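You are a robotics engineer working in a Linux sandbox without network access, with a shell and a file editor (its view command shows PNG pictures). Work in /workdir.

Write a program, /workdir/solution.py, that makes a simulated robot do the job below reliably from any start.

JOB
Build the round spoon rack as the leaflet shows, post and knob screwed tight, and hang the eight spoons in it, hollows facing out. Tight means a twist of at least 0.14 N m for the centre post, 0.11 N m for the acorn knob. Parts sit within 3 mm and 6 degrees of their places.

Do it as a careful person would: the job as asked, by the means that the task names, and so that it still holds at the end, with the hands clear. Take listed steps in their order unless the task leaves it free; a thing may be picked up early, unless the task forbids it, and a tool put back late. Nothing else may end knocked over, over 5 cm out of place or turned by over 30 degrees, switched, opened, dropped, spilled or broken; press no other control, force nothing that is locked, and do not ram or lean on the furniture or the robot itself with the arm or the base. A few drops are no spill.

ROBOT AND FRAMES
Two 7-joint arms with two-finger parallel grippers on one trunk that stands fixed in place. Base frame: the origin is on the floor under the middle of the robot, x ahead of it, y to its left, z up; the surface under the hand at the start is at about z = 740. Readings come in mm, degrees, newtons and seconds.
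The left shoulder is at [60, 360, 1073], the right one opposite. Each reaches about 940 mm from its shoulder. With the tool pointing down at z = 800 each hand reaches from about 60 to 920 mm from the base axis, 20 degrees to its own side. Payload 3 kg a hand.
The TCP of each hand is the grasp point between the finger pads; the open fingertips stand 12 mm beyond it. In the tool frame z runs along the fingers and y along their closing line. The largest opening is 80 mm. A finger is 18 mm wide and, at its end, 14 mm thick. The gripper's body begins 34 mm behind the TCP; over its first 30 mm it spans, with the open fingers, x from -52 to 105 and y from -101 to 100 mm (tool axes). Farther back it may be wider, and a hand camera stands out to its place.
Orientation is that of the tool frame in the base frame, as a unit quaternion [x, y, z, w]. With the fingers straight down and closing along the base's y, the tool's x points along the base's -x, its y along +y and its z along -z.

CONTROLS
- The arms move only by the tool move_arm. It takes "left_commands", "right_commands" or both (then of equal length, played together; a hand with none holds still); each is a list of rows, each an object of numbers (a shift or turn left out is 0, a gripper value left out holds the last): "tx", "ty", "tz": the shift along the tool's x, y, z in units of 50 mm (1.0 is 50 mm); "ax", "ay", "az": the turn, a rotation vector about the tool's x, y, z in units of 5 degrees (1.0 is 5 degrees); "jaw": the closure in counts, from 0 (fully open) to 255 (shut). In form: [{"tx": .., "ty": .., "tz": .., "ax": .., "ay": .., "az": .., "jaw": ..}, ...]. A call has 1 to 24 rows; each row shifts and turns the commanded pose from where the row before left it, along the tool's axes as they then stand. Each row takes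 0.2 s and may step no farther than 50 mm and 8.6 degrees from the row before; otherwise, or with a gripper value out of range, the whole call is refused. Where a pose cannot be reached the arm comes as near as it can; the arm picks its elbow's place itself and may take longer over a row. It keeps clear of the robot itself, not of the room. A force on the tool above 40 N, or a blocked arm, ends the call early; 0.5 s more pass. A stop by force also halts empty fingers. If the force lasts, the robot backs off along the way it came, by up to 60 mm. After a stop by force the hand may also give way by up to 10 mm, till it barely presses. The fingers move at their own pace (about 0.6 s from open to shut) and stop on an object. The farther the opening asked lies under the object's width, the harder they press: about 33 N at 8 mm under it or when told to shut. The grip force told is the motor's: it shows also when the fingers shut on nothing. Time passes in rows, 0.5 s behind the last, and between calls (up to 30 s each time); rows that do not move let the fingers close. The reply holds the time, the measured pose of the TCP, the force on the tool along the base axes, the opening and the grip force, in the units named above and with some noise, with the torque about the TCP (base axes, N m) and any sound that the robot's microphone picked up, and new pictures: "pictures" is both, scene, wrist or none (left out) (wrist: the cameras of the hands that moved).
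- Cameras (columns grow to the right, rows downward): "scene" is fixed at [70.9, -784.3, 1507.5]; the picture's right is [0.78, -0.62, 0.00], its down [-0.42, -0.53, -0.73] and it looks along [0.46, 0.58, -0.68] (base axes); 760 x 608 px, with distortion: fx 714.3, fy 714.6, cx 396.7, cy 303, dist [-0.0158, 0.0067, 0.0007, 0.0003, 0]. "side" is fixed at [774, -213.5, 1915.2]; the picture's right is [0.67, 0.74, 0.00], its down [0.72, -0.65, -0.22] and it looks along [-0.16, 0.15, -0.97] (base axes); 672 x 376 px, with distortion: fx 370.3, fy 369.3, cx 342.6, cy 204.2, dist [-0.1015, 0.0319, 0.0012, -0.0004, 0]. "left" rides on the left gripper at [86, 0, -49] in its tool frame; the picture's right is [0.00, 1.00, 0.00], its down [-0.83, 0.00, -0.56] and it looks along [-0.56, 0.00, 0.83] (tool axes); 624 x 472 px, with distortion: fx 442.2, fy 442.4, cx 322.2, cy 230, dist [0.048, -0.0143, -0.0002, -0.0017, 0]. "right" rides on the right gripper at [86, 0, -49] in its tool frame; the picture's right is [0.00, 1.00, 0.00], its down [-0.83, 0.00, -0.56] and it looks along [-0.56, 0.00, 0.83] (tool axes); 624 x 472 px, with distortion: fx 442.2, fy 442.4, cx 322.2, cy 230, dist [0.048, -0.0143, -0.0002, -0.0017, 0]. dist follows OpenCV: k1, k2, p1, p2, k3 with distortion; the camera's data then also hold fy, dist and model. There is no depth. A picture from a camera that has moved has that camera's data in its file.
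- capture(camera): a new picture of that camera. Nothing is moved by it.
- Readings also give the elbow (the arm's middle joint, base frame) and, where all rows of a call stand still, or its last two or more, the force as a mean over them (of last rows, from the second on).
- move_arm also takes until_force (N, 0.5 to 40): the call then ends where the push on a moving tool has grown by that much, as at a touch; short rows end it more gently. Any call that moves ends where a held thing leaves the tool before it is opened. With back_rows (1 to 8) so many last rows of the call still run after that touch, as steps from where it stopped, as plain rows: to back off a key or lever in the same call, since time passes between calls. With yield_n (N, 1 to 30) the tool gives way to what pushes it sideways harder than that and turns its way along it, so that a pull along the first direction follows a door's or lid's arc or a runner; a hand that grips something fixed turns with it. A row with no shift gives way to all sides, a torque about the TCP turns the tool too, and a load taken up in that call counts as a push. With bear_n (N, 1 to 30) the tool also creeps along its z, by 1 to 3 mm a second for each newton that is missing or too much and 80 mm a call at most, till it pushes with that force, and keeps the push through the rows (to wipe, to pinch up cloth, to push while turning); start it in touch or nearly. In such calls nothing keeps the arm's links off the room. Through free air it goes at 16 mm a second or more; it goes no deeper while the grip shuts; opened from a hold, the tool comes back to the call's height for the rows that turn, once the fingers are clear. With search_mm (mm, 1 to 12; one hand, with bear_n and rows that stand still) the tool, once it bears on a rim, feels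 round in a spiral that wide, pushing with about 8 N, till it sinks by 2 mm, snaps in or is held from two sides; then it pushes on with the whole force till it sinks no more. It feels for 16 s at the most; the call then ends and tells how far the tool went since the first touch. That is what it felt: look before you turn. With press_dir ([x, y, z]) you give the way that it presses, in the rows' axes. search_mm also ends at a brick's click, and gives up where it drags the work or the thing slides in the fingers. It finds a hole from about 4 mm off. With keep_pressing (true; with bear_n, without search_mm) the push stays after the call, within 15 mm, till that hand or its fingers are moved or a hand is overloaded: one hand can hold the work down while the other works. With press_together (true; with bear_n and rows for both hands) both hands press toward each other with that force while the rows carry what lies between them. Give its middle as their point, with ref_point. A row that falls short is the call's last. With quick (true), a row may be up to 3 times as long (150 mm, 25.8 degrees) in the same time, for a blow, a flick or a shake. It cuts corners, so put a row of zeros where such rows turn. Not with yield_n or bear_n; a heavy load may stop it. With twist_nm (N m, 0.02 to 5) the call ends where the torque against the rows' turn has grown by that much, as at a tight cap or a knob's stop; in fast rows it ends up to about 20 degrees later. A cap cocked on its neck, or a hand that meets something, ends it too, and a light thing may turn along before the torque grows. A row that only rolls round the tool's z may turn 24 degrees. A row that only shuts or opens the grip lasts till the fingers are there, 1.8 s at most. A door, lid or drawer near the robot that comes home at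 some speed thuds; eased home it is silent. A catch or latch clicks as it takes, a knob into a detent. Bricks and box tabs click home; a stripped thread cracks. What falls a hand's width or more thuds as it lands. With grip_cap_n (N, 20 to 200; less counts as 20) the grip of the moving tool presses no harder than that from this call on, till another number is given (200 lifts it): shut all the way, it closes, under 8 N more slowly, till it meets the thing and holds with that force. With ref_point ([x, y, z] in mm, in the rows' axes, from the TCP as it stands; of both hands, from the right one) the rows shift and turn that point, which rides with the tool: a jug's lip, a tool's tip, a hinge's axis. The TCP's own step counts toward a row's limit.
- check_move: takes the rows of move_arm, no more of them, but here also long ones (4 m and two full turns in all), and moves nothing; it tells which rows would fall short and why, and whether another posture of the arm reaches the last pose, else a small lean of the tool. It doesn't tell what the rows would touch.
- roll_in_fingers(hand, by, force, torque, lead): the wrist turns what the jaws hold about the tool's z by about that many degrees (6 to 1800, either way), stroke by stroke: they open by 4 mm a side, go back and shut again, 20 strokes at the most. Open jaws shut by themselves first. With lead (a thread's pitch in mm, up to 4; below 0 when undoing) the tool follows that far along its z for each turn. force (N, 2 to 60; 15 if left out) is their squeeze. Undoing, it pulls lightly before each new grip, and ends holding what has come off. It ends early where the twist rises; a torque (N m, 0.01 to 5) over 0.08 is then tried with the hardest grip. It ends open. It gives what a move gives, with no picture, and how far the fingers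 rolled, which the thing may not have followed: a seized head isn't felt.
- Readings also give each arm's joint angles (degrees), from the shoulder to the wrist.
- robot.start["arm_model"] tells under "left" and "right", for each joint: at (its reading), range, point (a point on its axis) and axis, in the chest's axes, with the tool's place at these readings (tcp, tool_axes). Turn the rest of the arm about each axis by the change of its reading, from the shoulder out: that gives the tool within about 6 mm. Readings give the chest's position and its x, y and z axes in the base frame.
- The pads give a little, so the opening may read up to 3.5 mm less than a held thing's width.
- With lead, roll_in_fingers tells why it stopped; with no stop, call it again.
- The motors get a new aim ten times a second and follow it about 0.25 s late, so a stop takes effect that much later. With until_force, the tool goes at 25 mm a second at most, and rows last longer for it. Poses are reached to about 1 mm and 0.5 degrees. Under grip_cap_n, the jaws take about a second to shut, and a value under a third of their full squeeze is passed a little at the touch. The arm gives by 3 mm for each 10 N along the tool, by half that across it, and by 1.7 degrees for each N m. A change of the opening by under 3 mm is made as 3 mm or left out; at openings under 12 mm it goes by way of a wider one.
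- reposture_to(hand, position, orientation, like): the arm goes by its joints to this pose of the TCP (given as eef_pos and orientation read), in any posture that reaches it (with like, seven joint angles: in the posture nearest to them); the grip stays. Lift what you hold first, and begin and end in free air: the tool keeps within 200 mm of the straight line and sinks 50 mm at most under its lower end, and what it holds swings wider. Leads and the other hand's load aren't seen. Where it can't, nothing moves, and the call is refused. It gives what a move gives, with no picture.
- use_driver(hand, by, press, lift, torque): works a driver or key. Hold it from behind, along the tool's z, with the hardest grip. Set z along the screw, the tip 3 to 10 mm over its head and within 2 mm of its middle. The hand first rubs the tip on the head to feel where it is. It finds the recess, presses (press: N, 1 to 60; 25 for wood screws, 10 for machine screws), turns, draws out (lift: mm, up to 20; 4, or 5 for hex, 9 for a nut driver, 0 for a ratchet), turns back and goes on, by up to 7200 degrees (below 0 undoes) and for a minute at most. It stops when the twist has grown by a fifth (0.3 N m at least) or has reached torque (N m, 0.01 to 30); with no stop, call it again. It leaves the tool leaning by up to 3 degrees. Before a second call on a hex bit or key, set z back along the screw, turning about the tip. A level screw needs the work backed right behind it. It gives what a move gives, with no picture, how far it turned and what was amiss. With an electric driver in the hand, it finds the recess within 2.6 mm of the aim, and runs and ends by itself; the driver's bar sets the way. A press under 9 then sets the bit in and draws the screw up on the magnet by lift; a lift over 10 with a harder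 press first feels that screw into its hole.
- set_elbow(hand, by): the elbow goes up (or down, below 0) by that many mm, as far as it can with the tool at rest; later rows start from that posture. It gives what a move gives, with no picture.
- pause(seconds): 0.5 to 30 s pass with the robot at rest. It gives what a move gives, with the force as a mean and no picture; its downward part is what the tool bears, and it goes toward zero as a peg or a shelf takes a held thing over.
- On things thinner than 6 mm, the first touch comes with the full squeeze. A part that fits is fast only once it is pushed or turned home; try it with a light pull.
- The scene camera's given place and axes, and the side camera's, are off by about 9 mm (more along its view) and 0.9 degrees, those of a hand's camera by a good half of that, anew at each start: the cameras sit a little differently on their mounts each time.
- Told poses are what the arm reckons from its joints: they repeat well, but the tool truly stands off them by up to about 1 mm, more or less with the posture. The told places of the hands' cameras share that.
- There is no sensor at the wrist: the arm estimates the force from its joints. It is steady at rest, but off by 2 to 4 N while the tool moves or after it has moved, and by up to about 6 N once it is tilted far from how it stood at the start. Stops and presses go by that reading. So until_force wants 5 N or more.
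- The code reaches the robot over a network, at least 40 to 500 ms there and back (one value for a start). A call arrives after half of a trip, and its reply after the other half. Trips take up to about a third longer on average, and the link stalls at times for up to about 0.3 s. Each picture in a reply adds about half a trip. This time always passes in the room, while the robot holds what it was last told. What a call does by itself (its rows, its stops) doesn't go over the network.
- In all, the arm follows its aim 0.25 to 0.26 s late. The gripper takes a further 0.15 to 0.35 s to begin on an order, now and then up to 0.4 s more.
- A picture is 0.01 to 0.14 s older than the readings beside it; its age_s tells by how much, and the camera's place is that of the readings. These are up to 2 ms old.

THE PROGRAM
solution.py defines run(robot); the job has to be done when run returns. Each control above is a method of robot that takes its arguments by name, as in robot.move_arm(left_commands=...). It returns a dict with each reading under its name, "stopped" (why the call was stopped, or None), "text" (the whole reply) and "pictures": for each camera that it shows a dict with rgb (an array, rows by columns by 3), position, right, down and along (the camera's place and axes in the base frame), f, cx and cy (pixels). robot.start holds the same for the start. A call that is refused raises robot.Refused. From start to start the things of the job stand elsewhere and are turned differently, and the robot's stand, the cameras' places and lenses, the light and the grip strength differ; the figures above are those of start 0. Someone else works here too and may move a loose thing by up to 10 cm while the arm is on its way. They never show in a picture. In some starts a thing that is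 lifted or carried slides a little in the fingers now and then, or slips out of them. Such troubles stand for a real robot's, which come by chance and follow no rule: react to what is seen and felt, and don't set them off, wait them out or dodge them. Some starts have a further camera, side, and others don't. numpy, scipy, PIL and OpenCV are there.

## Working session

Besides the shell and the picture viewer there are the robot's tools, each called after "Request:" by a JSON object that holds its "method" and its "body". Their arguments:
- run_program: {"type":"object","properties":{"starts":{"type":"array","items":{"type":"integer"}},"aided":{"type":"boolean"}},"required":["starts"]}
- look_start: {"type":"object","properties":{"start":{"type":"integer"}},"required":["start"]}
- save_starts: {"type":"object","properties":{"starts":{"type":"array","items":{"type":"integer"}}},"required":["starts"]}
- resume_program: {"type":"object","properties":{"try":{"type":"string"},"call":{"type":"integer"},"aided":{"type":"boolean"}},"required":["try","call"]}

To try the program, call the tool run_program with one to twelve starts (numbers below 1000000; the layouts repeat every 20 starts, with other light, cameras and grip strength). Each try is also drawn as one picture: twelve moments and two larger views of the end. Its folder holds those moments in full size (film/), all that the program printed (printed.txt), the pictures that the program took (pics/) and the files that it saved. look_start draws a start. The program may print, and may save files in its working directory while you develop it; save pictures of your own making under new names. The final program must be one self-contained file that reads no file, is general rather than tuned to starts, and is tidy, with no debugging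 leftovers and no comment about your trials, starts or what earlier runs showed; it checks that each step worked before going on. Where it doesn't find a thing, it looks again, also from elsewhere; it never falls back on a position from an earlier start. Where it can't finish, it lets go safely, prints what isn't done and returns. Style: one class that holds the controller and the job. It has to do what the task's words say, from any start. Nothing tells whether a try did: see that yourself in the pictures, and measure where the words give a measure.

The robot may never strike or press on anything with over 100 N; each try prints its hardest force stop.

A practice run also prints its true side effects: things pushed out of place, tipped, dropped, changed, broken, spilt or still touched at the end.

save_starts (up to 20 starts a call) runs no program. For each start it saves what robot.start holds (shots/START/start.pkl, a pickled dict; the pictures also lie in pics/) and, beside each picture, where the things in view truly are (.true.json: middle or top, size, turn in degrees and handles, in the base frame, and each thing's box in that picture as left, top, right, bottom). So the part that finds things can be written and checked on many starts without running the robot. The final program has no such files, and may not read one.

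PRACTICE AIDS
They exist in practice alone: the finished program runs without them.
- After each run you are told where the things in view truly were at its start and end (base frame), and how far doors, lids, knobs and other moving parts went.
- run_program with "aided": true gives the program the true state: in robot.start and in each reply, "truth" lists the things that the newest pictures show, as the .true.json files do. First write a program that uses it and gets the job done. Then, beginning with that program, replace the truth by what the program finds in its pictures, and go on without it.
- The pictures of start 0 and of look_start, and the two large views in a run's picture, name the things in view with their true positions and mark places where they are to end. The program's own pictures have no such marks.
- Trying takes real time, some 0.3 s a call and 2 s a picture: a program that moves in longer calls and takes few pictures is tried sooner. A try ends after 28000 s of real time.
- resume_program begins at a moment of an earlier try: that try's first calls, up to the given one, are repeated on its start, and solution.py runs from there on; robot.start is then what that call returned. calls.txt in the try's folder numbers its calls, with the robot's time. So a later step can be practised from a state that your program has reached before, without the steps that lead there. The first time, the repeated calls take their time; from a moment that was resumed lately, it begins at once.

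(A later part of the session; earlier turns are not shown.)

Request:
{"method": "run_program", "body": {"starts": [131,132,133,134,135,136,137,139,140,142,143,145], "aided": true}}

```text
start 131: the program ran to its end; ended at 2246 s after 1452 calls; force stops 0; side effects: none; picture: runs/051_start131/film.png
truly, at the start (base frame, mm): spoon rack foot middle [676.0, -11.0, 819.0], turned 88.0 degrees; large spoon wheel middle [656.0, -269.0, 753.0], turned -80.0 degrees; small crown wheel middle [605.0, -562.0, 751.0], turned 82.0 degrees; boxwood spindle middle [430.0, -198.0, 784.0], turned -94.0 degrees; boxwood spindle middle [427.0, -240.0, 784.0], turned -94.0 degrees; boxwood spindle middle [424.0, -281.0, 784.0], turned -94.0 degrees; boxwood spindle middle [421.0, -323.0, 784.0], turned -94.0 degrees; boxwood spindle middle [473.0, -201.0, 784.0], turned -94.0 degrees; boxwood spindle middle [471.0, -243.0, 784.0], turned -94.0 degrees; boxwood spindle middle [468.0, -284.0, 784.0], turned -94.0 degrees; boxwood spindle middle [465.0, -326.0, 784.0], turned -94.0 degrees; boxwood spoon middle [480.0, 324.0, 756.0], turned -89.0 degrees; boxwood spoon middle [481.0, 266.0, 756.0], turned -89.0 degrees; boxwood spoon middle [482.0, 208.0, 756.0], turned -89.0 degrees; boxwood spoon middle [483.0, 150.0, 756.0], turned -89.0 degrees; boxwood spoon middle [657.0, 342.0, 756.0], turned -88.0 degrees
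truly, at the end (base frame, mm): spoon rack foot middle [682.0, -19.0, 819.0], turned 63.0 degrees; large spoon wheel middle [682.0, -19.0, 878.0], turned -82.0 degrees; small crown wheel middle [682.0, -19.0, 944.0], turned 143.0 degrees; boxwood spindle middle [639.0, -44.0, 905.0], turned -58.0 degrees; boxwood spindle middle [670.0, -67.0, 906.0], turned 1.0 degrees; boxwood spindle middle [708.0, -62.0, 905.0], turned 49.0 degrees; boxwood spindle middle [731.0, -32.0, 905.0], turned -92.0 degrees; boxwood spindle middle [726.0, 6.0, 905.0], turned -5.0 degrees; boxwood spindle middle [695.0, 29.0, 905.0], turned -164.0 degrees; boxwood spindle middle [657.0, 24.0, 905.0], turned 172.0 degrees; boxwood spindle middle [634.0, -6.0, 905.0], turned -177.0 degrees; boxwood spoon middle [747.0, -67.0, 863.0], turned 52.0 degrees; boxwood spoon middle [730.0, 45.0, 863.0], turned 143.0 degrees; boxwood spoon middle [619.0, 29.0, 863.0], turned -127.0 degrees; boxwood spoon middle [603.0, -30.0, 863.0], turned -78.0 degrees; boxwood spoon middle [694.0, -98.0, 863.0], turned 8.0 degrees
Trouble: the wheel slipped out of the right hand.
Trouble: the spindle slipped out of the right hand.
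Trouble: the spindle slipped out of the left hand.
Trouble: the spindle slipped out of the right hand.
Trouble: the spindle slipped out of the right hand.
Trouble: the spindle slipped out of the right hand.
Trouble: the spoon slipped out of the right hand.
Trouble: the spoon slipped out of the right hand.
The rack is built and its eight spoons hang in it.

start 132: the program ran to its end; ended at 1789 s after 996 calls; force stops 1, the hardest at 80 N; side effects: none; picture: runs/051_start132/film.png
truly, at the start (base frame, mm): spoon rack foot middle [620.0, 41.0, 819.0], turned -33.0 degrees; large spoon wheel middle [608.0, -205.0, 753.0], turned -103.0 degrees; small crown wheel middle [448.0, -431.0, 751.0], turned 129.0 degrees; boxwood spindle middle [372.0, -130.0, 784.0], turned -93.0 degrees; boxwood spindle middle [370.0, -172.0, 784.0], turned -93.0 degrees; boxwood spindle middle [368.0, -214.0, 784.0], turned -93.0 degrees; boxwood spindle middle [366.0, -256.0, 784.0], turned -93.0 degrees; boxwood spindle middle [416.0, -132.0, 784.0], turned -93.0 degrees; boxwood spindle middle [414.0, -174.0, 784.0], turned -93.0 degrees; boxwood spindle middle [412.0, -216.0, 784.0], turned -93.0 degrees; boxwood spindle middle [410.0, -258.0, 784.0], turned -93.0 degrees; boxwood spoon middle [428.0, 434.0, 756.0], turned -86.0 degrees; boxwood spoon middle [432.0, 376.0, 756.0], turned -86.0 degrees; boxwood spoon middle [436.0, 318.0, 756.0], turned -86.0 degrees; boxwood spoon middle [440.0, 260.0, 756.0], turned -86.0 degrees; boxwood spoon middle [632.0, 406.0, 756.0], turned -86.0 degrees
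truly, at the end (base frame, mm): spoon rack foot middle [622.0, 43.0, 819.0], turned -143.0 degrees; large spoon wheel middle [622.0, 43.0, 878.0], turned 141.0 degrees; small crown wheel middle [448.0, -431.0, 751.0], turned 129.0 degrees; boxwood spindle middle [482.0, 111.0, 747.0], turned -22.0 degrees; boxwood spindle middle [387.0, -40.0, 747.0], turned 45.0 degrees; boxwood spindle middle [636.0, 91.0, 905.0], turned 95.0 degrees; boxwood spindle middle [598.0, 87.0, 905.0], turned -133.0 degrees; boxwood spindle middle [647.0, -1.0, 905.0], turned 48.0 degrees; boxwood spindle middle [671.0, 29.0, 905.0], turned 70.0 degrees; boxwood spindle middle [429.0, 69.0, 747.0], turned -153.0 degrees; boxwood spindle middle [666.0, 68.0, 906.0], turned 137.0 degrees; boxwood spoon middle [428.0, 434.0, 756.0], turned -86.0 degrees; boxwood spoon middle [432.0, 376.0, 756.0], turned -86.0 degrees; boxwood spoon middle [436.0, 318.0, 756.0], turned -86.0 degrees; boxwood spoon middle [440.0, 260.0, 756.0], turned -86.0 degrees; boxwood spoon middle [632.0, 406.0, 756.0], turned -86.0 degrees
Trouble: the spindle slipped out of the right hand.
Trouble: the spindle is not where it was.
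Trouble: the spindle slipped out of the right hand.
Trouble: the spindle slipped out of the right hand.
Trouble: the spindle slipped out of the right hand.
Trouble: the spindle is not where it was.
Trouble: the spindle slipped out of the right hand.
Trouble: the spindle slipped out of the right hand.
Trouble: the spindle slipped out of the right hand.
Trouble: the spindle is not where it was.
Trouble: the spindle is not where it was.
Trouble: the spindle is not where it was.
Trouble: the spindle slipped out of the left hand.
Trouble: the right hand met something on its way down.
Not done: set the spindles; press the crown on; start the knob; tighten the knob; hang the spoons; turn the rack back.

start 133: the program ran to its end; ended at 703 s after 417 calls; force stops 0; side effects: none; picture: runs/051_start133/film.png
truly, at the start (base frame, mm): spoon rack foot middle [591.0, 3.0, 819.0], turned -61.0 degrees; large spoon wheel middle [642.0, -222.0, 753.0], turned -98.0 degrees; small crown wheel middle [551.0, -446.0, 751.0], turned -169.0 degrees; boxwood spindle middle [411.0, -111.0, 784.0], turned -99.0 degrees; boxwood spindle middle [404.0, -153.0, 784.0], turned -99.0 degrees; boxwood spindle middle [398.0, -194.0, 784.0], turned -99.0 degrees; boxwood spindle middle [391.0, -236.0, 784.0], turned -99.0 degrees; boxwood spindle middle [454.0, -118.0, 784.0], turned -99.0 degrees; boxwood spindle middle [448.0, -160.0, 784.0], turned -99.0 degrees; boxwood spindle middle [441.0, -201.0, 784.0], turned -99.0 degrees; boxwood spindle middle [435.0, -243.0, 784.0], turned -99.0 degrees; boxwood spoon middle [459.0, 439.0, 756.0], turned -89.0 degrees; boxwood spoon middle [460.0, 382.0, 756.0], turned -89.0 degrees; boxwood spoon middle [461.0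, 324.0, 756.0], turned -89.0 degrees; boxwood spoon middle [462.0, 266.0, 756.0], turned -89.0 degrees; boxwood spoon middle [646.0, 403.0, 756.0], turned -91.0 degrees
truly, at the end (base frame, mm): spoon rack foot middle [588.0, 9.0, 819.0], turned -157.0 degrees; large spoon wheel middle [589.0, 9.0, 878.0], turned 154.0 degrees; small crown wheel middle [551.0, -446.0, 751.0], turned -169.0 degrees; boxwood spindle middle [411.0, -111.0, 784.0], turned -99.0 degrees; boxwood spindle middle [404.0, -153.0, 784.0], turned -99.0 degrees; boxwood spindle middle [398.0, -194.0, 784.0], turned -99.0 degrees; boxwood spindle middle [391.0, -236.0, 784.0], turned -99.0 degrees; boxwood spindle middle [622.0, -29.0, 905.0], turned 10.0 degrees; boxwood spindle middle [638.0, 5.0, 905.0], turned 39.0 degrees; boxwood spindle middle [432.0, -201.0, 787.0], turned -95.0 degrees; boxwood spindle middle [553.0, 5.0, 884.0], turned 45.0 degrees; boxwood spoon middle [459.0, 439.0, 756.0], turned -89.0 degrees; boxwood spoon middle [460.0, 382.0, 756.0], turned -89.0 degrees; boxwood spoon middle [461.0, 324.0, 756.0], turned -89.0 degrees; boxwood spoon middle [462.0, 266.0, 756.0], turned -89.0 degrees; boxwood spoon middle [646.0, 403.0, 756.0], turned -91.0 degrees
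Trouble: the knob is not where it was.
Trouble: the spindle slipped out of the right hand.
Trouble: the spindle is not where it was.
Trouble: the spindle is not where it was.
Trouble: the spindle is not where it was.
Trouble: the spindle is not where it was.
Trouble: the spindle is not where it was.
Trouble: the spindle is not where it was.
Trouble: the spindle is not where it was.
Trouble: the spindle is not where it was.
Trouble: the spindle slipped out of the right hand.
Not done: set the spindles; press the crown on; start the knob; tighten the knob; hang the spoons; turn the rack back.

start 134: the program ran to its end; ended at 1820 s after 910 calls; force stops 0; side effects: rack spindle6 on the floor; picture: runs/051_start134/film.png
truly, at the start (base frame, mm): spoon rack foot middle [622.0, -95.0, 819.0], turned -7.0 degrees; large spoon wheel middle [657.0, -296.0, 753.0], turned -80.0 degrees; small crown wheel middle [516.0, -606.0, 751.0], turned -50.0 degrees; boxwood spindle middle [433.0, -231.0, 784.0], turned -90.0 degrees; boxwood spindle middle [434.0, -273.0, 784.0], turned -90.0 degrees; boxwood spindle middle [434.0, -315.0, 784.0], turned -90.0 degrees; boxwood spindle middle [434.0, -357.0, 784.0], turned -90.0 degrees; boxwood spindle middle [477.0, -231.0, 784.0], turned -90.0 degrees; boxwood spindle middle [478.0, -273.0, 784.0], turned -90.0 degrees; boxwood spindle middle [478.0, -315.0, 784.0], turned -90.0 degrees; boxwood spindle middle [478.0, -357.0, 784.0], turned -90.0 degrees; boxwood spoon middle [501.0, 289.0, 756.0], turned -94.0 degrees; boxwood spoon middle [497.0, 231.0, 756.0], turned -94.0 degrees; boxwood spoon middle [493.0, 173.0, 756.0], turned -94.0 degrees; boxwood spoon middle [490.0, 115.0, 756.0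], turned -94.0 degrees; boxwood spoon middle [691.0, 239.0, 756.0], turned -91.0 degrees
truly, at the end (base frame, mm): spoon rack foot middle [623.0, -94.0, 819.0], turned -110.0 degrees; large spoon wheel middle [623.0, -94.0, 878.0], turned -165.0 degrees; small crown wheel middle [516.0, -606.0, 751.0], turned -50.0 degrees; boxwood spindle middle [680.0, 448.0, 747.0], turned -120.0 degrees; boxwood spindle middle [593.0, -54.0, 905.0], turned -161.0 degrees; boxwood spindle middle [630.0, -45.0, 905.0], turned -160.0 degrees; boxwood spindle middle [663.0, -64.0, 905.0], turned 81.0 degrees; boxwood spindle middle [629.0, -195.0, 747.0], turned -94.0 degrees; boxwood spindle middle [683.0, 90.0, 7.0], turned 141.0 degrees; boxwood spindle middle [653.0, -134.0, 905.0], turned 57.0 degrees; boxwood spindle middle [673.0, -101.0, 905.0], turned 67.0 degrees; boxwood spoon middle [501.0, 289.0, 756.0], turned -94.0 degrees; boxwood spoon middle [497.0, 231.0, 756.0], turned -94.0 degrees; boxwood spoon middle [493.0, 173.0, 756.0], turned -94.0 degrees; boxwood spoon middle [490.0, 115.0, 756.0], turned -94.0 degrees; boxwood spoon middle [691.0, 239.0, 756.0], turned -91.0 degrees
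Trouble: the spindle slipped out of the right hand.
Trouble: the spindle slipped out of the right hand.
Trouble: the spindle slipped out of the right hand.
Trouble: the spindle is not where it was.
Trouble: the spindle is not where it was.
Trouble: the spindle is not where it was.
Trouble: the left hand missed the spindle.
Trouble: the spindle is not where it was.
Trouble: no hand can get at the spindle.
Trouble: no hand can get at the spindle.
Trouble: no hand can get at the spindle.
Trouble: no hand can get at the spindle.
Not done: set the spindles; press the crown on; start the knob; tighten the knob; hang the spoons; turn the rack back.

start 135: the program ran to its end; ended at 1955 s after 1259 calls; force stops 0; side effects: none; picture: runs/051_start135/film.png
truly, at the start (base frame, mm): spoon rack foot middle [595.0, -178.0, 819.0], turned -171.0 degrees; large spoon wheel middle [613.0, -400.0, 753.0], turned -92.0 degrees; small crown wheel middle [548.0, -601.0, 751.0], turned -156.0 degrees; boxwood spindle middle [422.0, -283.0, 784.0], turned -100.0 degrees; boxwood spindle middle [414.0, -324.0, 784.0], turned -100.0 degrees; boxwood spindle middle [406.0, -365.0, 784.0], turned -100.0 degrees; boxwood spindle middle [399.0, -407.0, 784.0], turned -100.0 degrees; boxwood spindle middle [465.0, -291.0, 784.0], turned -100.0 degrees; boxwood spindle middle [457.0, -332.0, 784.0], turned -100.0 degrees; boxwood spindle middle [450.0, -373.0, 784.0], turned -100.0 degrees; boxwood spindle middle [442.0, -415.0, 784.0], turned -100.0 degrees; boxwood spoon middle [442.0, 244.0, 756.0], turned -86.0 degrees; boxwood spoon middle [447.0, 186.0, 756.0], turned -86.0 degrees; boxwood spoon middle [451.0, 128.0, 756.0], turned -86.0 degrees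; boxwood spoon middle [455.0, 70.0, 756.0], turned -86.0 degrees; boxwood spoon middle [701.0, 246.0, 756.0], turned -112.0 degrees
truly, at the end (base frame, mm): spoon rack foot middle [644.0, -129.0, 819.0], turned 175.0 degrees; large spoon wheel middle [643.0, -129.0, 878.0], turned -76.0 degrees; small crown wheel middle [643.0, -129.0, 944.0], turned -76.0 degrees; boxwood spindle middle [636.0, -178.0, 905.0], turned 3.0 degrees; boxwood spindle middle [673.0, -169.0, 905.0], turned 53.0 degrees; boxwood spindle middle [693.0, -136.0, 905.0], turned 50.0 degrees; boxwood spindle middle [683.0, -99.0, 905.0], turned 97.0 degrees; boxwood spindle middle [651.0, -80.0, 905.0], turned 134.0 degrees; boxwood spindle middle [614.0, -88.0, 905.0], turned 143.0 degrees; boxwood spindle middle [594.0, -121.0, 905.0], turned -90.0 degrees; boxwood spindle middle [603.0, -159.0, 905.0], turned -43.0 degrees; boxwood spoon middle [566.0, -149.0, 863.0], turned -77.0 degrees; boxwood spoon middle [712.0, -170.0, 863.0], turned 59.0 degrees; boxwood spoon middle [722.0, -110.0, 863.0], turned 103.0 degrees; boxwood spoon middle [575.0, -88.0, 863.0], turned -121.0 degrees; boxwood spoon middle [602.0, -197.0, 863.0], turned -31.0 degrees
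Trouble: the knob slipped out of the left hand.
Trouble: the post slipped out of the right hand.
Trouble: the wheel slipped out of the right hand.
Trouble: the rack is not where it was.
Trouble: the rack is not where it was.
Trouble: the spoon slipped out of the left hand.
Trouble: the spoon slipped out of the right hand.
The rack is built and its eight spoons hang in it.

start 136: the program ran to its end; ended at 535 s after 291 calls; force stops 0; side effects: none; picture: runs/051_start136/film.png
truly, at the start (base frame, mm): spoon rack foot middle [559.0, -119.0, 819.0], turned 158.0 degrees; large spoon wheel middle [555.0, -365.0, 753.0], turned -99.0 degrees; small crown wheel middle [385.0, -637.0, 751.0], turned -14.0 degrees; boxwood spindle middle [328.0, -301.0, 784.0], turned -79.0 degrees; boxwood spindle middle [336.0, -342.0, 784.0], turned -79.0 degrees; boxwood spindle middle [344.0, -383.0, 784.0], turned -79.0 degrees; boxwood spindle middle [352.0, -425.0, 784.0], turned -79.0 degrees; boxwood spindle middle [372.0, -293.0, 784.0], turned -79.0 degrees; boxwood spindle middle [380.0, -334.0, 784.0], turned -79.0 degrees; boxwood spindle middle [387.0, -375.0, 784.0], turned -79.0 degrees; boxwood spindle middle [395.0, -416.0, 784.0], turned -79.0 degrees; boxwood spoon middle [406.0, 240.0, 756.0], turned -93.0 degrees; boxwood spoon middle [403.0, 182.0, 756.0], turned -93.0 degrees; boxwood spoon middle [400.0, 124.0, 756.0], turned -93.0 degrees; boxwood spoon middle [397.0, 66.0, 756.0], turned -93.0 degrees; boxwood spoon middle [596.0, 222.0, 756.0], turned -95.0 degrees
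truly, at the end (base frame, mm): spoon rack foot middle [558.0, -118.0, 819.0], turned 158.0 degrees; large spoon wheel middle [617.0, -252.0, 763.0], turned -105.0 degrees; small crown wheel middle [385.0, -637.0, 751.0], turned -14.0 degrees; boxwood spindle middle [328.0, -301.0, 784.0], turned -79.0 degrees; boxwood spindle middle [336.0, -342.0, 784.0], turned -79.0 degrees; boxwood spindle middle [344.0, -383.0, 784.0], turned -79.0 degrees; boxwood spindle middle [352.0, -425.0, 784.0], turned -79.0 degrees; boxwood spindle middle [372.0, -293.0, 784.0], turned -79.0 degrees; boxwood spindle middle [380.0, -334.0, 784.0], turned -79.0 degrees; boxwood spindle middle [387.0, -375.0, 784.0], turned -79.0 degrees; boxwood spindle middle [395.0, -416.0, 784.0], turned -79.0 degrees; boxwood spoon middle [406.0, 240.0, 756.0], turned -93.0 degrees; boxwood spoon middle [403.0, 182.0, 756.0], turned -93.0 degrees; boxwood spoon middle [400.0, 124.0, 756.0], turned -93.0 degrees; boxwood spoon middle [397.0, 66.0, 756.0], turned -93.0 degrees; boxwood spoon middle [596.0, 222.0, 756.0], turned -95.0 degrees
Trouble: the wheel slipped out of the right hand.
Trouble: the wheel is not where it was.
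Trouble: the wheel is not where it was.
Trouble: the wheel is not where it was.
Trouble: the wheel is not where it was.
Trouble: the wheel is not where it was.
Trouble: the wheel is not where it was.
Trouble: no hand can get at the wheel.
Trouble: no hand can get at the wheel.
Trouble: no hand can get at the wheel.
Not done: set the large wheel on the foot; start the centre post; tighten the centre post; set the spindles; press the crown on; start the knob; tighten the knob; hang the spoons.

start 137: the program ran to its end; ended at 2755 s after 1596 calls; force stops 0; side effects: none; picture: runs/051_start137/film.png
truly, at the start (base frame, mm): spoon rack foot middle [488.0, -76.0, 819.0], turned -55.0 degrees; large spoon wheel middle [508.0, -294.0, 753.0], turned -89.0 degrees; small crown wheel middle [390.0, -575.0, 751.0], turned 147.0 degrees; boxwood spindle middle [281.0, -176.0, 784.0], turned -94.0 degrees; boxwood spindle middle [278.0, -217.0, 784.0], turned -94.0 degrees; boxwood spindle middle [275.0, -259.0, 784.0], turned -94.0 degrees; boxwood spindle middle [272.0, -301.0, 784.0], turned -94.0 degrees; boxwood spindle middle [325.0, -179.0, 784.0], turned -94.0 degrees; boxwood spindle middle [322.0, -221.0, 784.0], turned -94.0 degrees; boxwood spindle middle [319.0, -263.0, 784.0], turned -94.0 degrees; boxwood spindle middle [315.0, -305.0, 784.0], turned -94.0 degrees; boxwood spoon middle [327.0, 311.0, 756.0], turned -86.0 degrees; boxwood spoon middle [331.0, 253.0, 756.0], turned -86.0 degrees; boxwood spoon middle [335.0, 195.0, 756.0], turned -86.0 degrees; boxwood spoon middle [339.0, 137.0, 756.0], turned -86.0 degrees; boxwood spoon middle [528.0, 262.0, 756.0], turned -91.0 degrees
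truly, at the end (base frame, mm): spoon rack foot middle [487.0, -79.0, 819.0], turned -32.0 degrees; large spoon wheel middle [488.0, -79.0, 878.0], turned -35.0 degrees; small crown wheel middle [488.0, -79.0, 944.0], turned -80.0 degrees; boxwood spindle middle [477.0, -127.0, 905.0], turned -153.0 degrees; boxwood spindle middle [514.0, -121.0, 905.0], turned -133.0 degrees; boxwood spindle middle [536.0, -90.0, 905.0], turned 171.0 degrees; boxwood spindle middle [530.0, -52.0, 905.0], turned -13.0 degrees; boxwood spindle middle [499.0, -30.0, 905.0], turned -168.0 degrees; boxwood spindle middle [461.0, -36.0, 905.0], turned 144.0 degrees; boxwood spindle middle [439.0, -68.0, 905.0], turned -5.0 degrees; boxwood spindle middle [445.0, -105.0, 905.0], turned 159.0 degrees; boxwood spoon middle [501.0, -157.0, 863.0], turned 10.0 degrees; boxwood spoon middle [560.0, -320.0, 745.0], turned -123.0 degrees; boxwood spoon middle [534.0, -13.0, 863.0], turned 145.0 degrees; boxwood spoon middle [409.0, -92.0, 863.0], turned -80.0 degrees; boxwood spoon middle [553.0, -125.0, 863.0], turned 55.0 degrees
Trouble: the post slipped out of the right hand.
Trouble: the post slipped out of the left hand.
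Trouble: the spindle slipped out of the right hand.
Trouble: the spoon slipped out of the left hand.
Trouble: the spoon slipped out of the left hand.
Trouble: the spoon slipped out of the left hand.
Trouble: the spoon slipped out of the right hand.
Trouble: the spoon slipped out of the right hand.
Trouble: the spoon slipped out of the right hand.
Trouble: no hand can get at the spoon.
Trouble: no hand can get at the spoon.
Trouble: no hand can get at the spoon.
Trouble: no hand can get at the spoon.
Trouble: no hand can get at the spoon.
Trouble: no hand can get at the spoon.
Trouble: no hand can get at the spoon.
Trouble: no hand can get at the spoon.
Trouble: the spoon slipped out of the right hand.
Not done: hang the spoons; turn the rack back.

start 139: the program ran to its end; ended at 1754 s after 1067 calls; force stops 0; side effects: none; picture: runs/051_start139/film.png
truly, at the start (base frame, mm): spoon rack foot middle [666.0, -71.0, 819.0], turned -77.0 degrees; large spoon wheel middle [637.0, -291.0, 753.0], turned -94.0 degrees; small crown wheel middle [691.0, -545.0, 751.0], turned -131.0 degrees; boxwood spindle middle [432.0, -213.0, 784.0], turned -87.0 degrees; boxwood spindle middle [434.0, -255.0, 784.0], turned -87.0 degrees; boxwood spindle middle [436.0, -297.0, 784.0], turned -87.0 degrees; boxwood spindle middle [438.0, -339.0, 784.0], turned -87.0 degrees; boxwood spindle middle [476.0, -211.0, 784.0], turned -87.0 degrees; boxwood spindle middle [478.0, -253.0, 784.0], turned -87.0 degrees; boxwood spindle middle [480.0, -295.0, 784.0], turned -87.0 degrees; boxwood spindle middle [482.0, -337.0, 784.0], turned -87.0 degrees; boxwood spoon middle [507.0, 322.0, 756.0], turned -94.0 degrees; boxwood spoon middle [503.0, 264.0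, 756.0], turned -94.0 degrees; boxwood spoon middle [499.0, 206.0, 756.0], turned -94.0 degrees; boxwood spoon middle [494.0, 148.0, 756.0], turned -94.0 degrees; boxwood spoon middle [689.0, 315.0, 756.0], turned -82.0 degrees
truly, at the end (base frame, mm): spoon rack foot middle [664.0, -68.0, 819.0], turned -101.0 degrees; large spoon wheel middle [664.0, -68.0, 878.0], turned -125.0 degrees; small crown wheel middle [663.0, -68.0, 944.0], turned -36.0 degrees; boxwood spindle middle [615.0, -57.0, 905.0], turned -166.0 degrees; boxwood spoon middle [585.0, -82.0, 863.0], turned -80.0 degrees; boxwood spoon middle [618.0, -134.0, 863.0], turned -35.0 degrees; boxwood spoon middle [743.0, -54.0, 863.0], turned 100.0 degrees; boxwood spoon middle [650.0, 10.0, 863.0], turned -170.0 degrees; boxwood spoon middle [677.0, -147.0, 863.0], turned 10.0 degrees; boxwood spoon middle [729.0, -114.0, 863.0], turned 54.0 degrees; boxwood spoon middle [710.0, -3.0, 863.0], turned 145.0 degrees; boxwood spoon middle [599.0, -22.0, 863.0], turned -125.0 degrees; centre post middle [664.0, -68.0, 927.0], turned 45.0 degrees; acorn knob middle [664.0, -68.0, 975.0], turned 174.0 degrees
Trouble: the knob slipped out of the left hand.
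Trouble: the spindle slipped out of the right hand.
Trouble: the left hand finds no way to [474.  81. 756.].
The rack is built and its eight spoons hang in it.

start 140: the program ran to its end; ended at 1430 s after 876 calls; force stops 0; side effects: none; picture: runs/051_start140/film.png
truly, at the start (base frame, mm): spoon rack foot middle [692.0, -95.0, 819.0], turned 74.0 degrees; large spoon wheel middle [703.0, -312.0, 753.0], turned -96.0 degrees; small crown wheel middle [563.0, -565.0, 751.0], turned 16.0 degrees; boxwood spindle middle [498.0, -211.0, 784.0], turned -99.0 degrees; boxwood spindle middle [491.0, -252.0, 784.0], turned -99.0 degrees; boxwood spindle middle [484.0, -294.0, 784.0], turned -99.0 degrees; boxwood spindle middle [478.0, -335.0, 784.0], turned -99.0 degrees; boxwood spindle middle [541.0, -218.0, 784.0], turned -99.0 degrees; boxwood spindle middle [535.0, -259.0, 784.0], turned -99.0 degrees; boxwood spindle middle [528.0, -301.0, 784.0], turned -99.0 degrees; boxwood spindle middle [521.0, -342.0, 784.0], turned -99.0 degrees; boxwood spoon middle [529.0, 280.0, 756.0], turned -81.0 degrees; boxwood spoon middle [538.0, 222.0, 756.0], turned -81.0 degrees; boxwood spoon middle [547.0, 165.0, 756.0], turned -81.0 degrees; boxwood spoon middle [555.0, 108.0, 756.0], turned -81.0 degrees; boxwood spoon middle [853.0, 296.0, 756.0], turned -127.0 degrees
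truly, at the end (base frame, mm): spoon rack foot middle [691.0, -97.0, 819.0], turned -35.0 degrees; large spoon wheel middle [690.0, -97.0, 878.0], turned 145.0 degrees; small crown wheel middle [563.0, -565.0, 751.0], turned 16.0 degrees; boxwood spindle middle [664.0, -55.0, 905.0], turned -120.0 degrees; boxwood spindle middle [641.0, -86.0, 905.0], turned -90.0 degrees; boxwood spindle middle [649.0, -126.0, 905.0], turned -44.0 degrees; boxwood spindle middle [718.0, -139.0, 905.0], turned -21.0 degrees; boxwood spindle middle [739.0, -108.0, 905.0], turned 32.0 degrees; boxwood spindle middle [733.0, -70.0, 905.0], turned 43.0 degrees; boxwood spindle middle [701.0, -48.0, 905.0], turned -180.0 degrees; boxwood spoon middle [529.0, 280.0, 756.0], turned -81.0 degrees; boxwood spoon middle [538.0, 222.0, 756.0], turned -81.0 degrees; boxwood spoon middle [547.0, 165.0, 756.0], turned -81.0 degrees; boxwood spoon middle [555.0, 108.0, 756.0], turned -81.0 degrees; boxwood spoon middle [853.0, 296.0, 756.0], turned -127.0 degrees; boxwood spoon middle [818.0, 250.0, 756.0], turned -127.0 degrees
Trouble: the wheel is not where it was.
Trouble: the spindle slipped out of the right hand.
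Trouble: the spindle slipped out of the right hand.
Trouble: the spindle met the table sooner than it should.
Trouble: the spindle slipped out of the left hand.
Trouble: the spindle is not where it was.
Trouble: the spindle is not where it was.
Trouble: the spindle is not where it was.
Trouble: no spindle is to be seen.
Trouble: the spindle is not where it was.
Trouble: the spindle is not where it was.
Trouble: the spindle is not where it was.
Trouble: the spindle is not where it was.
Not done: set the spindles; press the crown on; start the knob; tighten the knob; hang the spoons; turn the rack back.

start 142: the program ran to its end; ended at 1733 s after 976 calls; force stops 0; side effects: none; picture: runs/051_start142/film.png
truly, at the start (base frame, mm): spoon rack foot middle [483.0, -96.0, 819.0], turned 69.0 degrees; large spoon wheel middle [519.0, -311.0, 753.0], turned -90.0 degrees; small crown wheel middle [459.0, -504.0, 751.0], turned -105.0 degrees; boxwood spindle middle [320.0, -229.0, 784.0], turned -81.0 degrees; boxwood spindle middle [327.0, -271.0, 784.0], turned -81.0 degrees; boxwood spindle middle [333.0, -312.0, 784.0], turned -81.0 degrees; boxwood spindle middle [340.0, -354.0, 784.0], turned -81.0 degrees; boxwood spindle middle [364.0, -222.0, 784.0], turned -81.0 degrees; boxwood spindle middle [370.0, -264.0, 784.0], turned -81.0 degrees; boxwood spindle middle [377.0, -305.0, 784.0], turned -81.0 degrees; boxwood spindle middle [383.0, -347.0, 784.0], turned -81.0 degrees; boxwood spoon middle [367.0, 342.0, 756.0], turned -102.0 degrees; boxwood spoon middle [355.0, 285.0, 756.0], turned -102.0 degrees; boxwood spoon middle [343.0, 228.0, 756.0], turned -102.0 degrees; boxwood spoon middle [331.0, 171.0, 756.0], turned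 -102.0 degrees; boxwood spoon middle [584.0, 327.0, 756.0], turned -88.0 degrees
truly, at the end (base frame, mm): spoon rack foot middle [480.0, -107.0, 819.0], turned -54.0 degrees; large spoon wheel middle [480.0, -106.0, 878.0], turned 179.0 degrees; small crown wheel middle [390.0, -478.0, 751.0], turned -107.0 degrees; boxwood spindle middle [434.0, -125.0, 905.0], turned 34.0 degrees; boxwood spindle middle [433.0, -85.0, 905.0], turned 93.0 degrees; boxwood spindle middle [461.0, -60.0, 905.0], turned 66.0 degrees; boxwood spindle middle [500.0, -61.0, 905.0], turned -52.0 degrees; boxwood spindle middle [527.0, -87.0, 905.0], turned 97.0 degrees; boxwood spindle middle [526.0, -126.0, 905.0], turned 98.0 degrees; boxwood spindle middle [178.0, 58.0, 52.0], turned 136.0 degrees; boxwood spindle middle [499.0, -153.0, 905.0], turned 100.0 degrees; boxwood spoon middle [367.0, 342.0, 756.0], turned -102.0 degrees; boxwood spoon middle [355.0, 285.0, 756.0], turned -102.0 degrees; boxwood spoon middle [343.0, 228.0, 756.0], turned -102.0 degrees; boxwood spoon middle [331.0, 171.0, 756.0], turned -102.0 degrees; boxwood spoon middle [584.0, 327.0, 756.0], turned -88.0 degrees
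Trouble: the spindle slipped out of the right hand.
Trouble: the spindle slipped out of the right hand.
Trouble: the spindle slipped out of the left hand.
Trouble: no spindle is to be seen.
Trouble: no spindle is to be seen.
Trouble: no spindle is to be seen.
Trouble: no spindle is to be seen.
Trouble: no spindle is to be seen.
Trouble: no spindle is to be seen.
Trouble: no spindle is to be seen.
Trouble: no spindle is to be seen.
Trouble: no spindle is to be seen.
Not done: set the spindles; press the crown on; start the knob; tighten the knob; hang the spoons; turn the rack back.

start 143: the program ran to its end; ended at 3482 s after 2311 calls; force stops 0; side effects: none; picture: runs/051_start143/film.png
truly, at the start (base frame, mm): spoon rack foot middle [657.0, -112.0, 819.0], turned 20.0 degrees; large spoon wheel middle [734.0, -339.0, 753.0], turned -89.0 degrees; small crown wheel middle [499.0, -542.0, 751.0], turned -122.0 degrees; boxwood spindle middle [453.0, -224.0, 784.0], turned -101.0 degrees; boxwood spindle middle [446.0, -265.0, 784.0], turned -101.0 degrees; boxwood spindle middle [438.0, -306.0, 784.0], turned -101.0 degrees; boxwood spindle middle [430.0, -348.0, 784.0], turned -101.0 degrees; boxwood spindle middle [497.0, -232.0, 784.0], turned -101.0 degrees; boxwood spindle middle [489.0, -273.0, 784.0], turned -101.0 degrees; boxwood spindle middle [481.0, -315.0, 784.0], turned -101.0 degrees; boxwood spindle middle [474.0, -356.0, 784.0], turned -101.0 degrees; boxwood spoon middle [489.0, 322.0, 756.0], turned -81.0 degrees; boxwood spoon middle [498.0, 265.0, 756.0], turned -81.0 degrees; boxwood spoon middle [507.0, 208.0, 756.0], turned -81.0 degrees; boxwood spoon middle [516.0, 150.0, 756.0], turned -81.0 degrees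; boxwood spoon middle [705.0, 276.0, 756.0], turned -94.0 degrees
truly, at the end (base frame, mm): spoon rack foot middle [749.0, -304.0, 819.0], turned -21.0 degrees; large spoon wheel middle [750.0, -304.0, 878.0], turned -107.0 degrees; small crown wheel middle [749.0, -304.0, 944.0], turned -61.0 degrees; boxwood spindle middle [711.0, -272.0, 905.0], turned -119.0 degrees; boxwood spindle middle [700.0, -309.0, 905.0], turned -106.0 degrees; boxwood spindle middle [718.0, -343.0, 905.0], turned -77.0 degrees; boxwood spindle middle [755.0, -354.0, 905.0], turned -28.0 degrees; boxwood spindle middle [789.0, -335.0, 905.0], turned -47.0 degrees; boxwood spindle middle [799.0, -299.0, 905.0], turned 63.0 degrees; boxwood spindle middle [781.0, -265.0, 905.0], turned 109.0 degrees; boxwood spindle middle [744.0, -254.0, 905.0], turned 123.0 degrees; boxwood spoon middle [683.0, -389.0, 869.0], turned -39.0 degrees; boxwood spoon middle [672.0, -281.0, 863.0], turned -107.0 degrees; boxwood spoon middle [712.0, -233.0, 863.0], turned -154.0 degrees; boxwood spoon middle [773.0, -227.0, 863.0], turned 164.0 degrees; boxwood spoon middle [796.0, -449.0, 747.0], turned -17.0 degrees
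Trouble: the wheel slipped out of the right hand.
Trouble: the spindle slipped out of the right hand.
Trouble: the right hand missed the spindle.
Trouble: the rack is not where it was.
Trouble: the spindle is not where it was.
Trouble: the spindle slipped out of the left hand.
Trouble: the wheel is not to be seen on its foot.
Trouble: the rack is not where it was.
Trouble: the rack is not where it was.
Trouble: the crown is not where it was.
Trouble: the spoon slipped out of the left hand.
Trouble: the spoon slipped out of the right hand.
Trouble: the spoon does not go into its place.
Trouble: the spoon does not go into its place.
Trouble: the spoon does not go into its place.
Trouble: the spoon does not go into its place.
Trouble: the spoon does not go into its place.
Trouble: the spoon does not go into its place.
Trouble: the spoon does not go into its place.
Trouble: the spoon does not go into its place.
Trouble: the spoon slipped out of the right hand.
Trouble: the spoon does not hang in its slot.
Not done: hang the spoons.

start 145: the program ran to its end; ended at 2738 s after 1761 calls; force stops 0; side effects: none; picture: runs/051_start145/film.png
truly, at the start (base frame, mm): spoon rack foot middle [580.0, -60.0, 819.0], turned -173.0 degrees; large spoon wheel middle [613.0, -296.0, 753.0], turned 87.0 degrees; small crown wheel middle [418.0, -485.0, 751.0], turned -79.0 degrees; boxwood spindle middle [418.0, -191.0, 784.0], turned -92.0 degrees; boxwood spindle middle [417.0, -233.0, 784.0], turned -92.0 degrees; boxwood spindle middle [415.0, -275.0, 784.0], turned -92.0 degrees; boxwood spindle middle [414.0, -317.0, 784.0], turned -92.0 degrees; boxwood spindle middle [462.0, -193.0, 784.0], turned -92.0 degrees; boxwood spindle middle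 [461.0, -235.0, 784.0], turned -92.0 degrees; boxwood spindle middle [459.0, -277.0, 784.0], turned -92.0 degrees; boxwood spindle middle [458.0, -319.0, 784.0], turned -92.0 degrees; boxwood spoon middle [461.0, 232.0, 756.0], turned -91.0 degrees; boxwood spoon middle [460.0, 174.0, 756.0], turned -91.0 degrees; boxwood spoon middle [459.0, 116.0, 756.0], turned -91.0 degrees; boxwood spoon middle [457.0, 58.0, 756.0], turned -91.0 degrees; boxwood spoon middle [646.0, 302.0, 756.0], turned -90.0 degrees
truly, at the end (base frame, mm): spoon rack foot middle [586.0, -32.0, 819.0], turned 175.0 degrees; large spoon wheel middle [586.0, -32.0, 878.0], turned 113.0 degrees; small crown wheel middle [586.0, -33.0, 944.0], turned 23.0 degrees; boxwood spindle middle [621.0, 4.0, 905.0], turned -146.0 degrees; boxwood spindle middle [551.0, -68.0, 905.0], turned 26.0 degrees; boxwood spindle middle [587.0, -82.0, 905.0], turned -21.0 degrees; boxwood spindle middle [622.0, -67.0, 905.0], turned 22.0 degrees; boxwood spindle middle [585.0, 18.0, 905.0], turned 159.0 degrees; boxwood spindle middle [551.0, 2.0, 905.0], turned -179.0 degrees; boxwood spindle middle [536.0, -33.0, 905.0], turned -158.0 degrees; boxwood spindle middle [636.0, -32.0, 905.0], turned 134.0 degrees; boxwood spoon middle [661.0, -61.0, 863.0], turned 68.0 degrees; boxwood spoon middle [555.0, 41.0, 863.0], turned -157.0 degrees; boxwood spoon middle [512.0, -3.0, 863.0], turned -112.0 degrees; boxwood spoon middle [556.0, -107.0, 863.0], turned -22.0 degrees; boxwood spoon middle [618.0, -107.0, 863.0], turned 23.0 degrees
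Trouble: the post is not where it was.
Trouble: the post slipped out of the left hand.
Trouble: the spindle slipped out of the right hand.
Trouble: the spindle slipped out of the right hand.
Trouble: the spindle slipped out of the right hand.
Trouble: the spindle slipped out of the left hand.
Trouble: the spindle slipped out of the left hand.
Trouble: no hand can get at the spindle.
Trouble: no hand can get at the spindle.
Trouble: no hand can get at the spindle.
Trouble: the spindle slipped out of the right hand.
Trouble: the spindle slipped out of the right hand.
Trouble: the rack is not where it was.
Trouble: the rack is not where it was.
Trouble: the spoon slipped out of the right hand.
Trouble: the spoon slipped out of the left hand.
The rack is built and its eight spoons hang in it.
```

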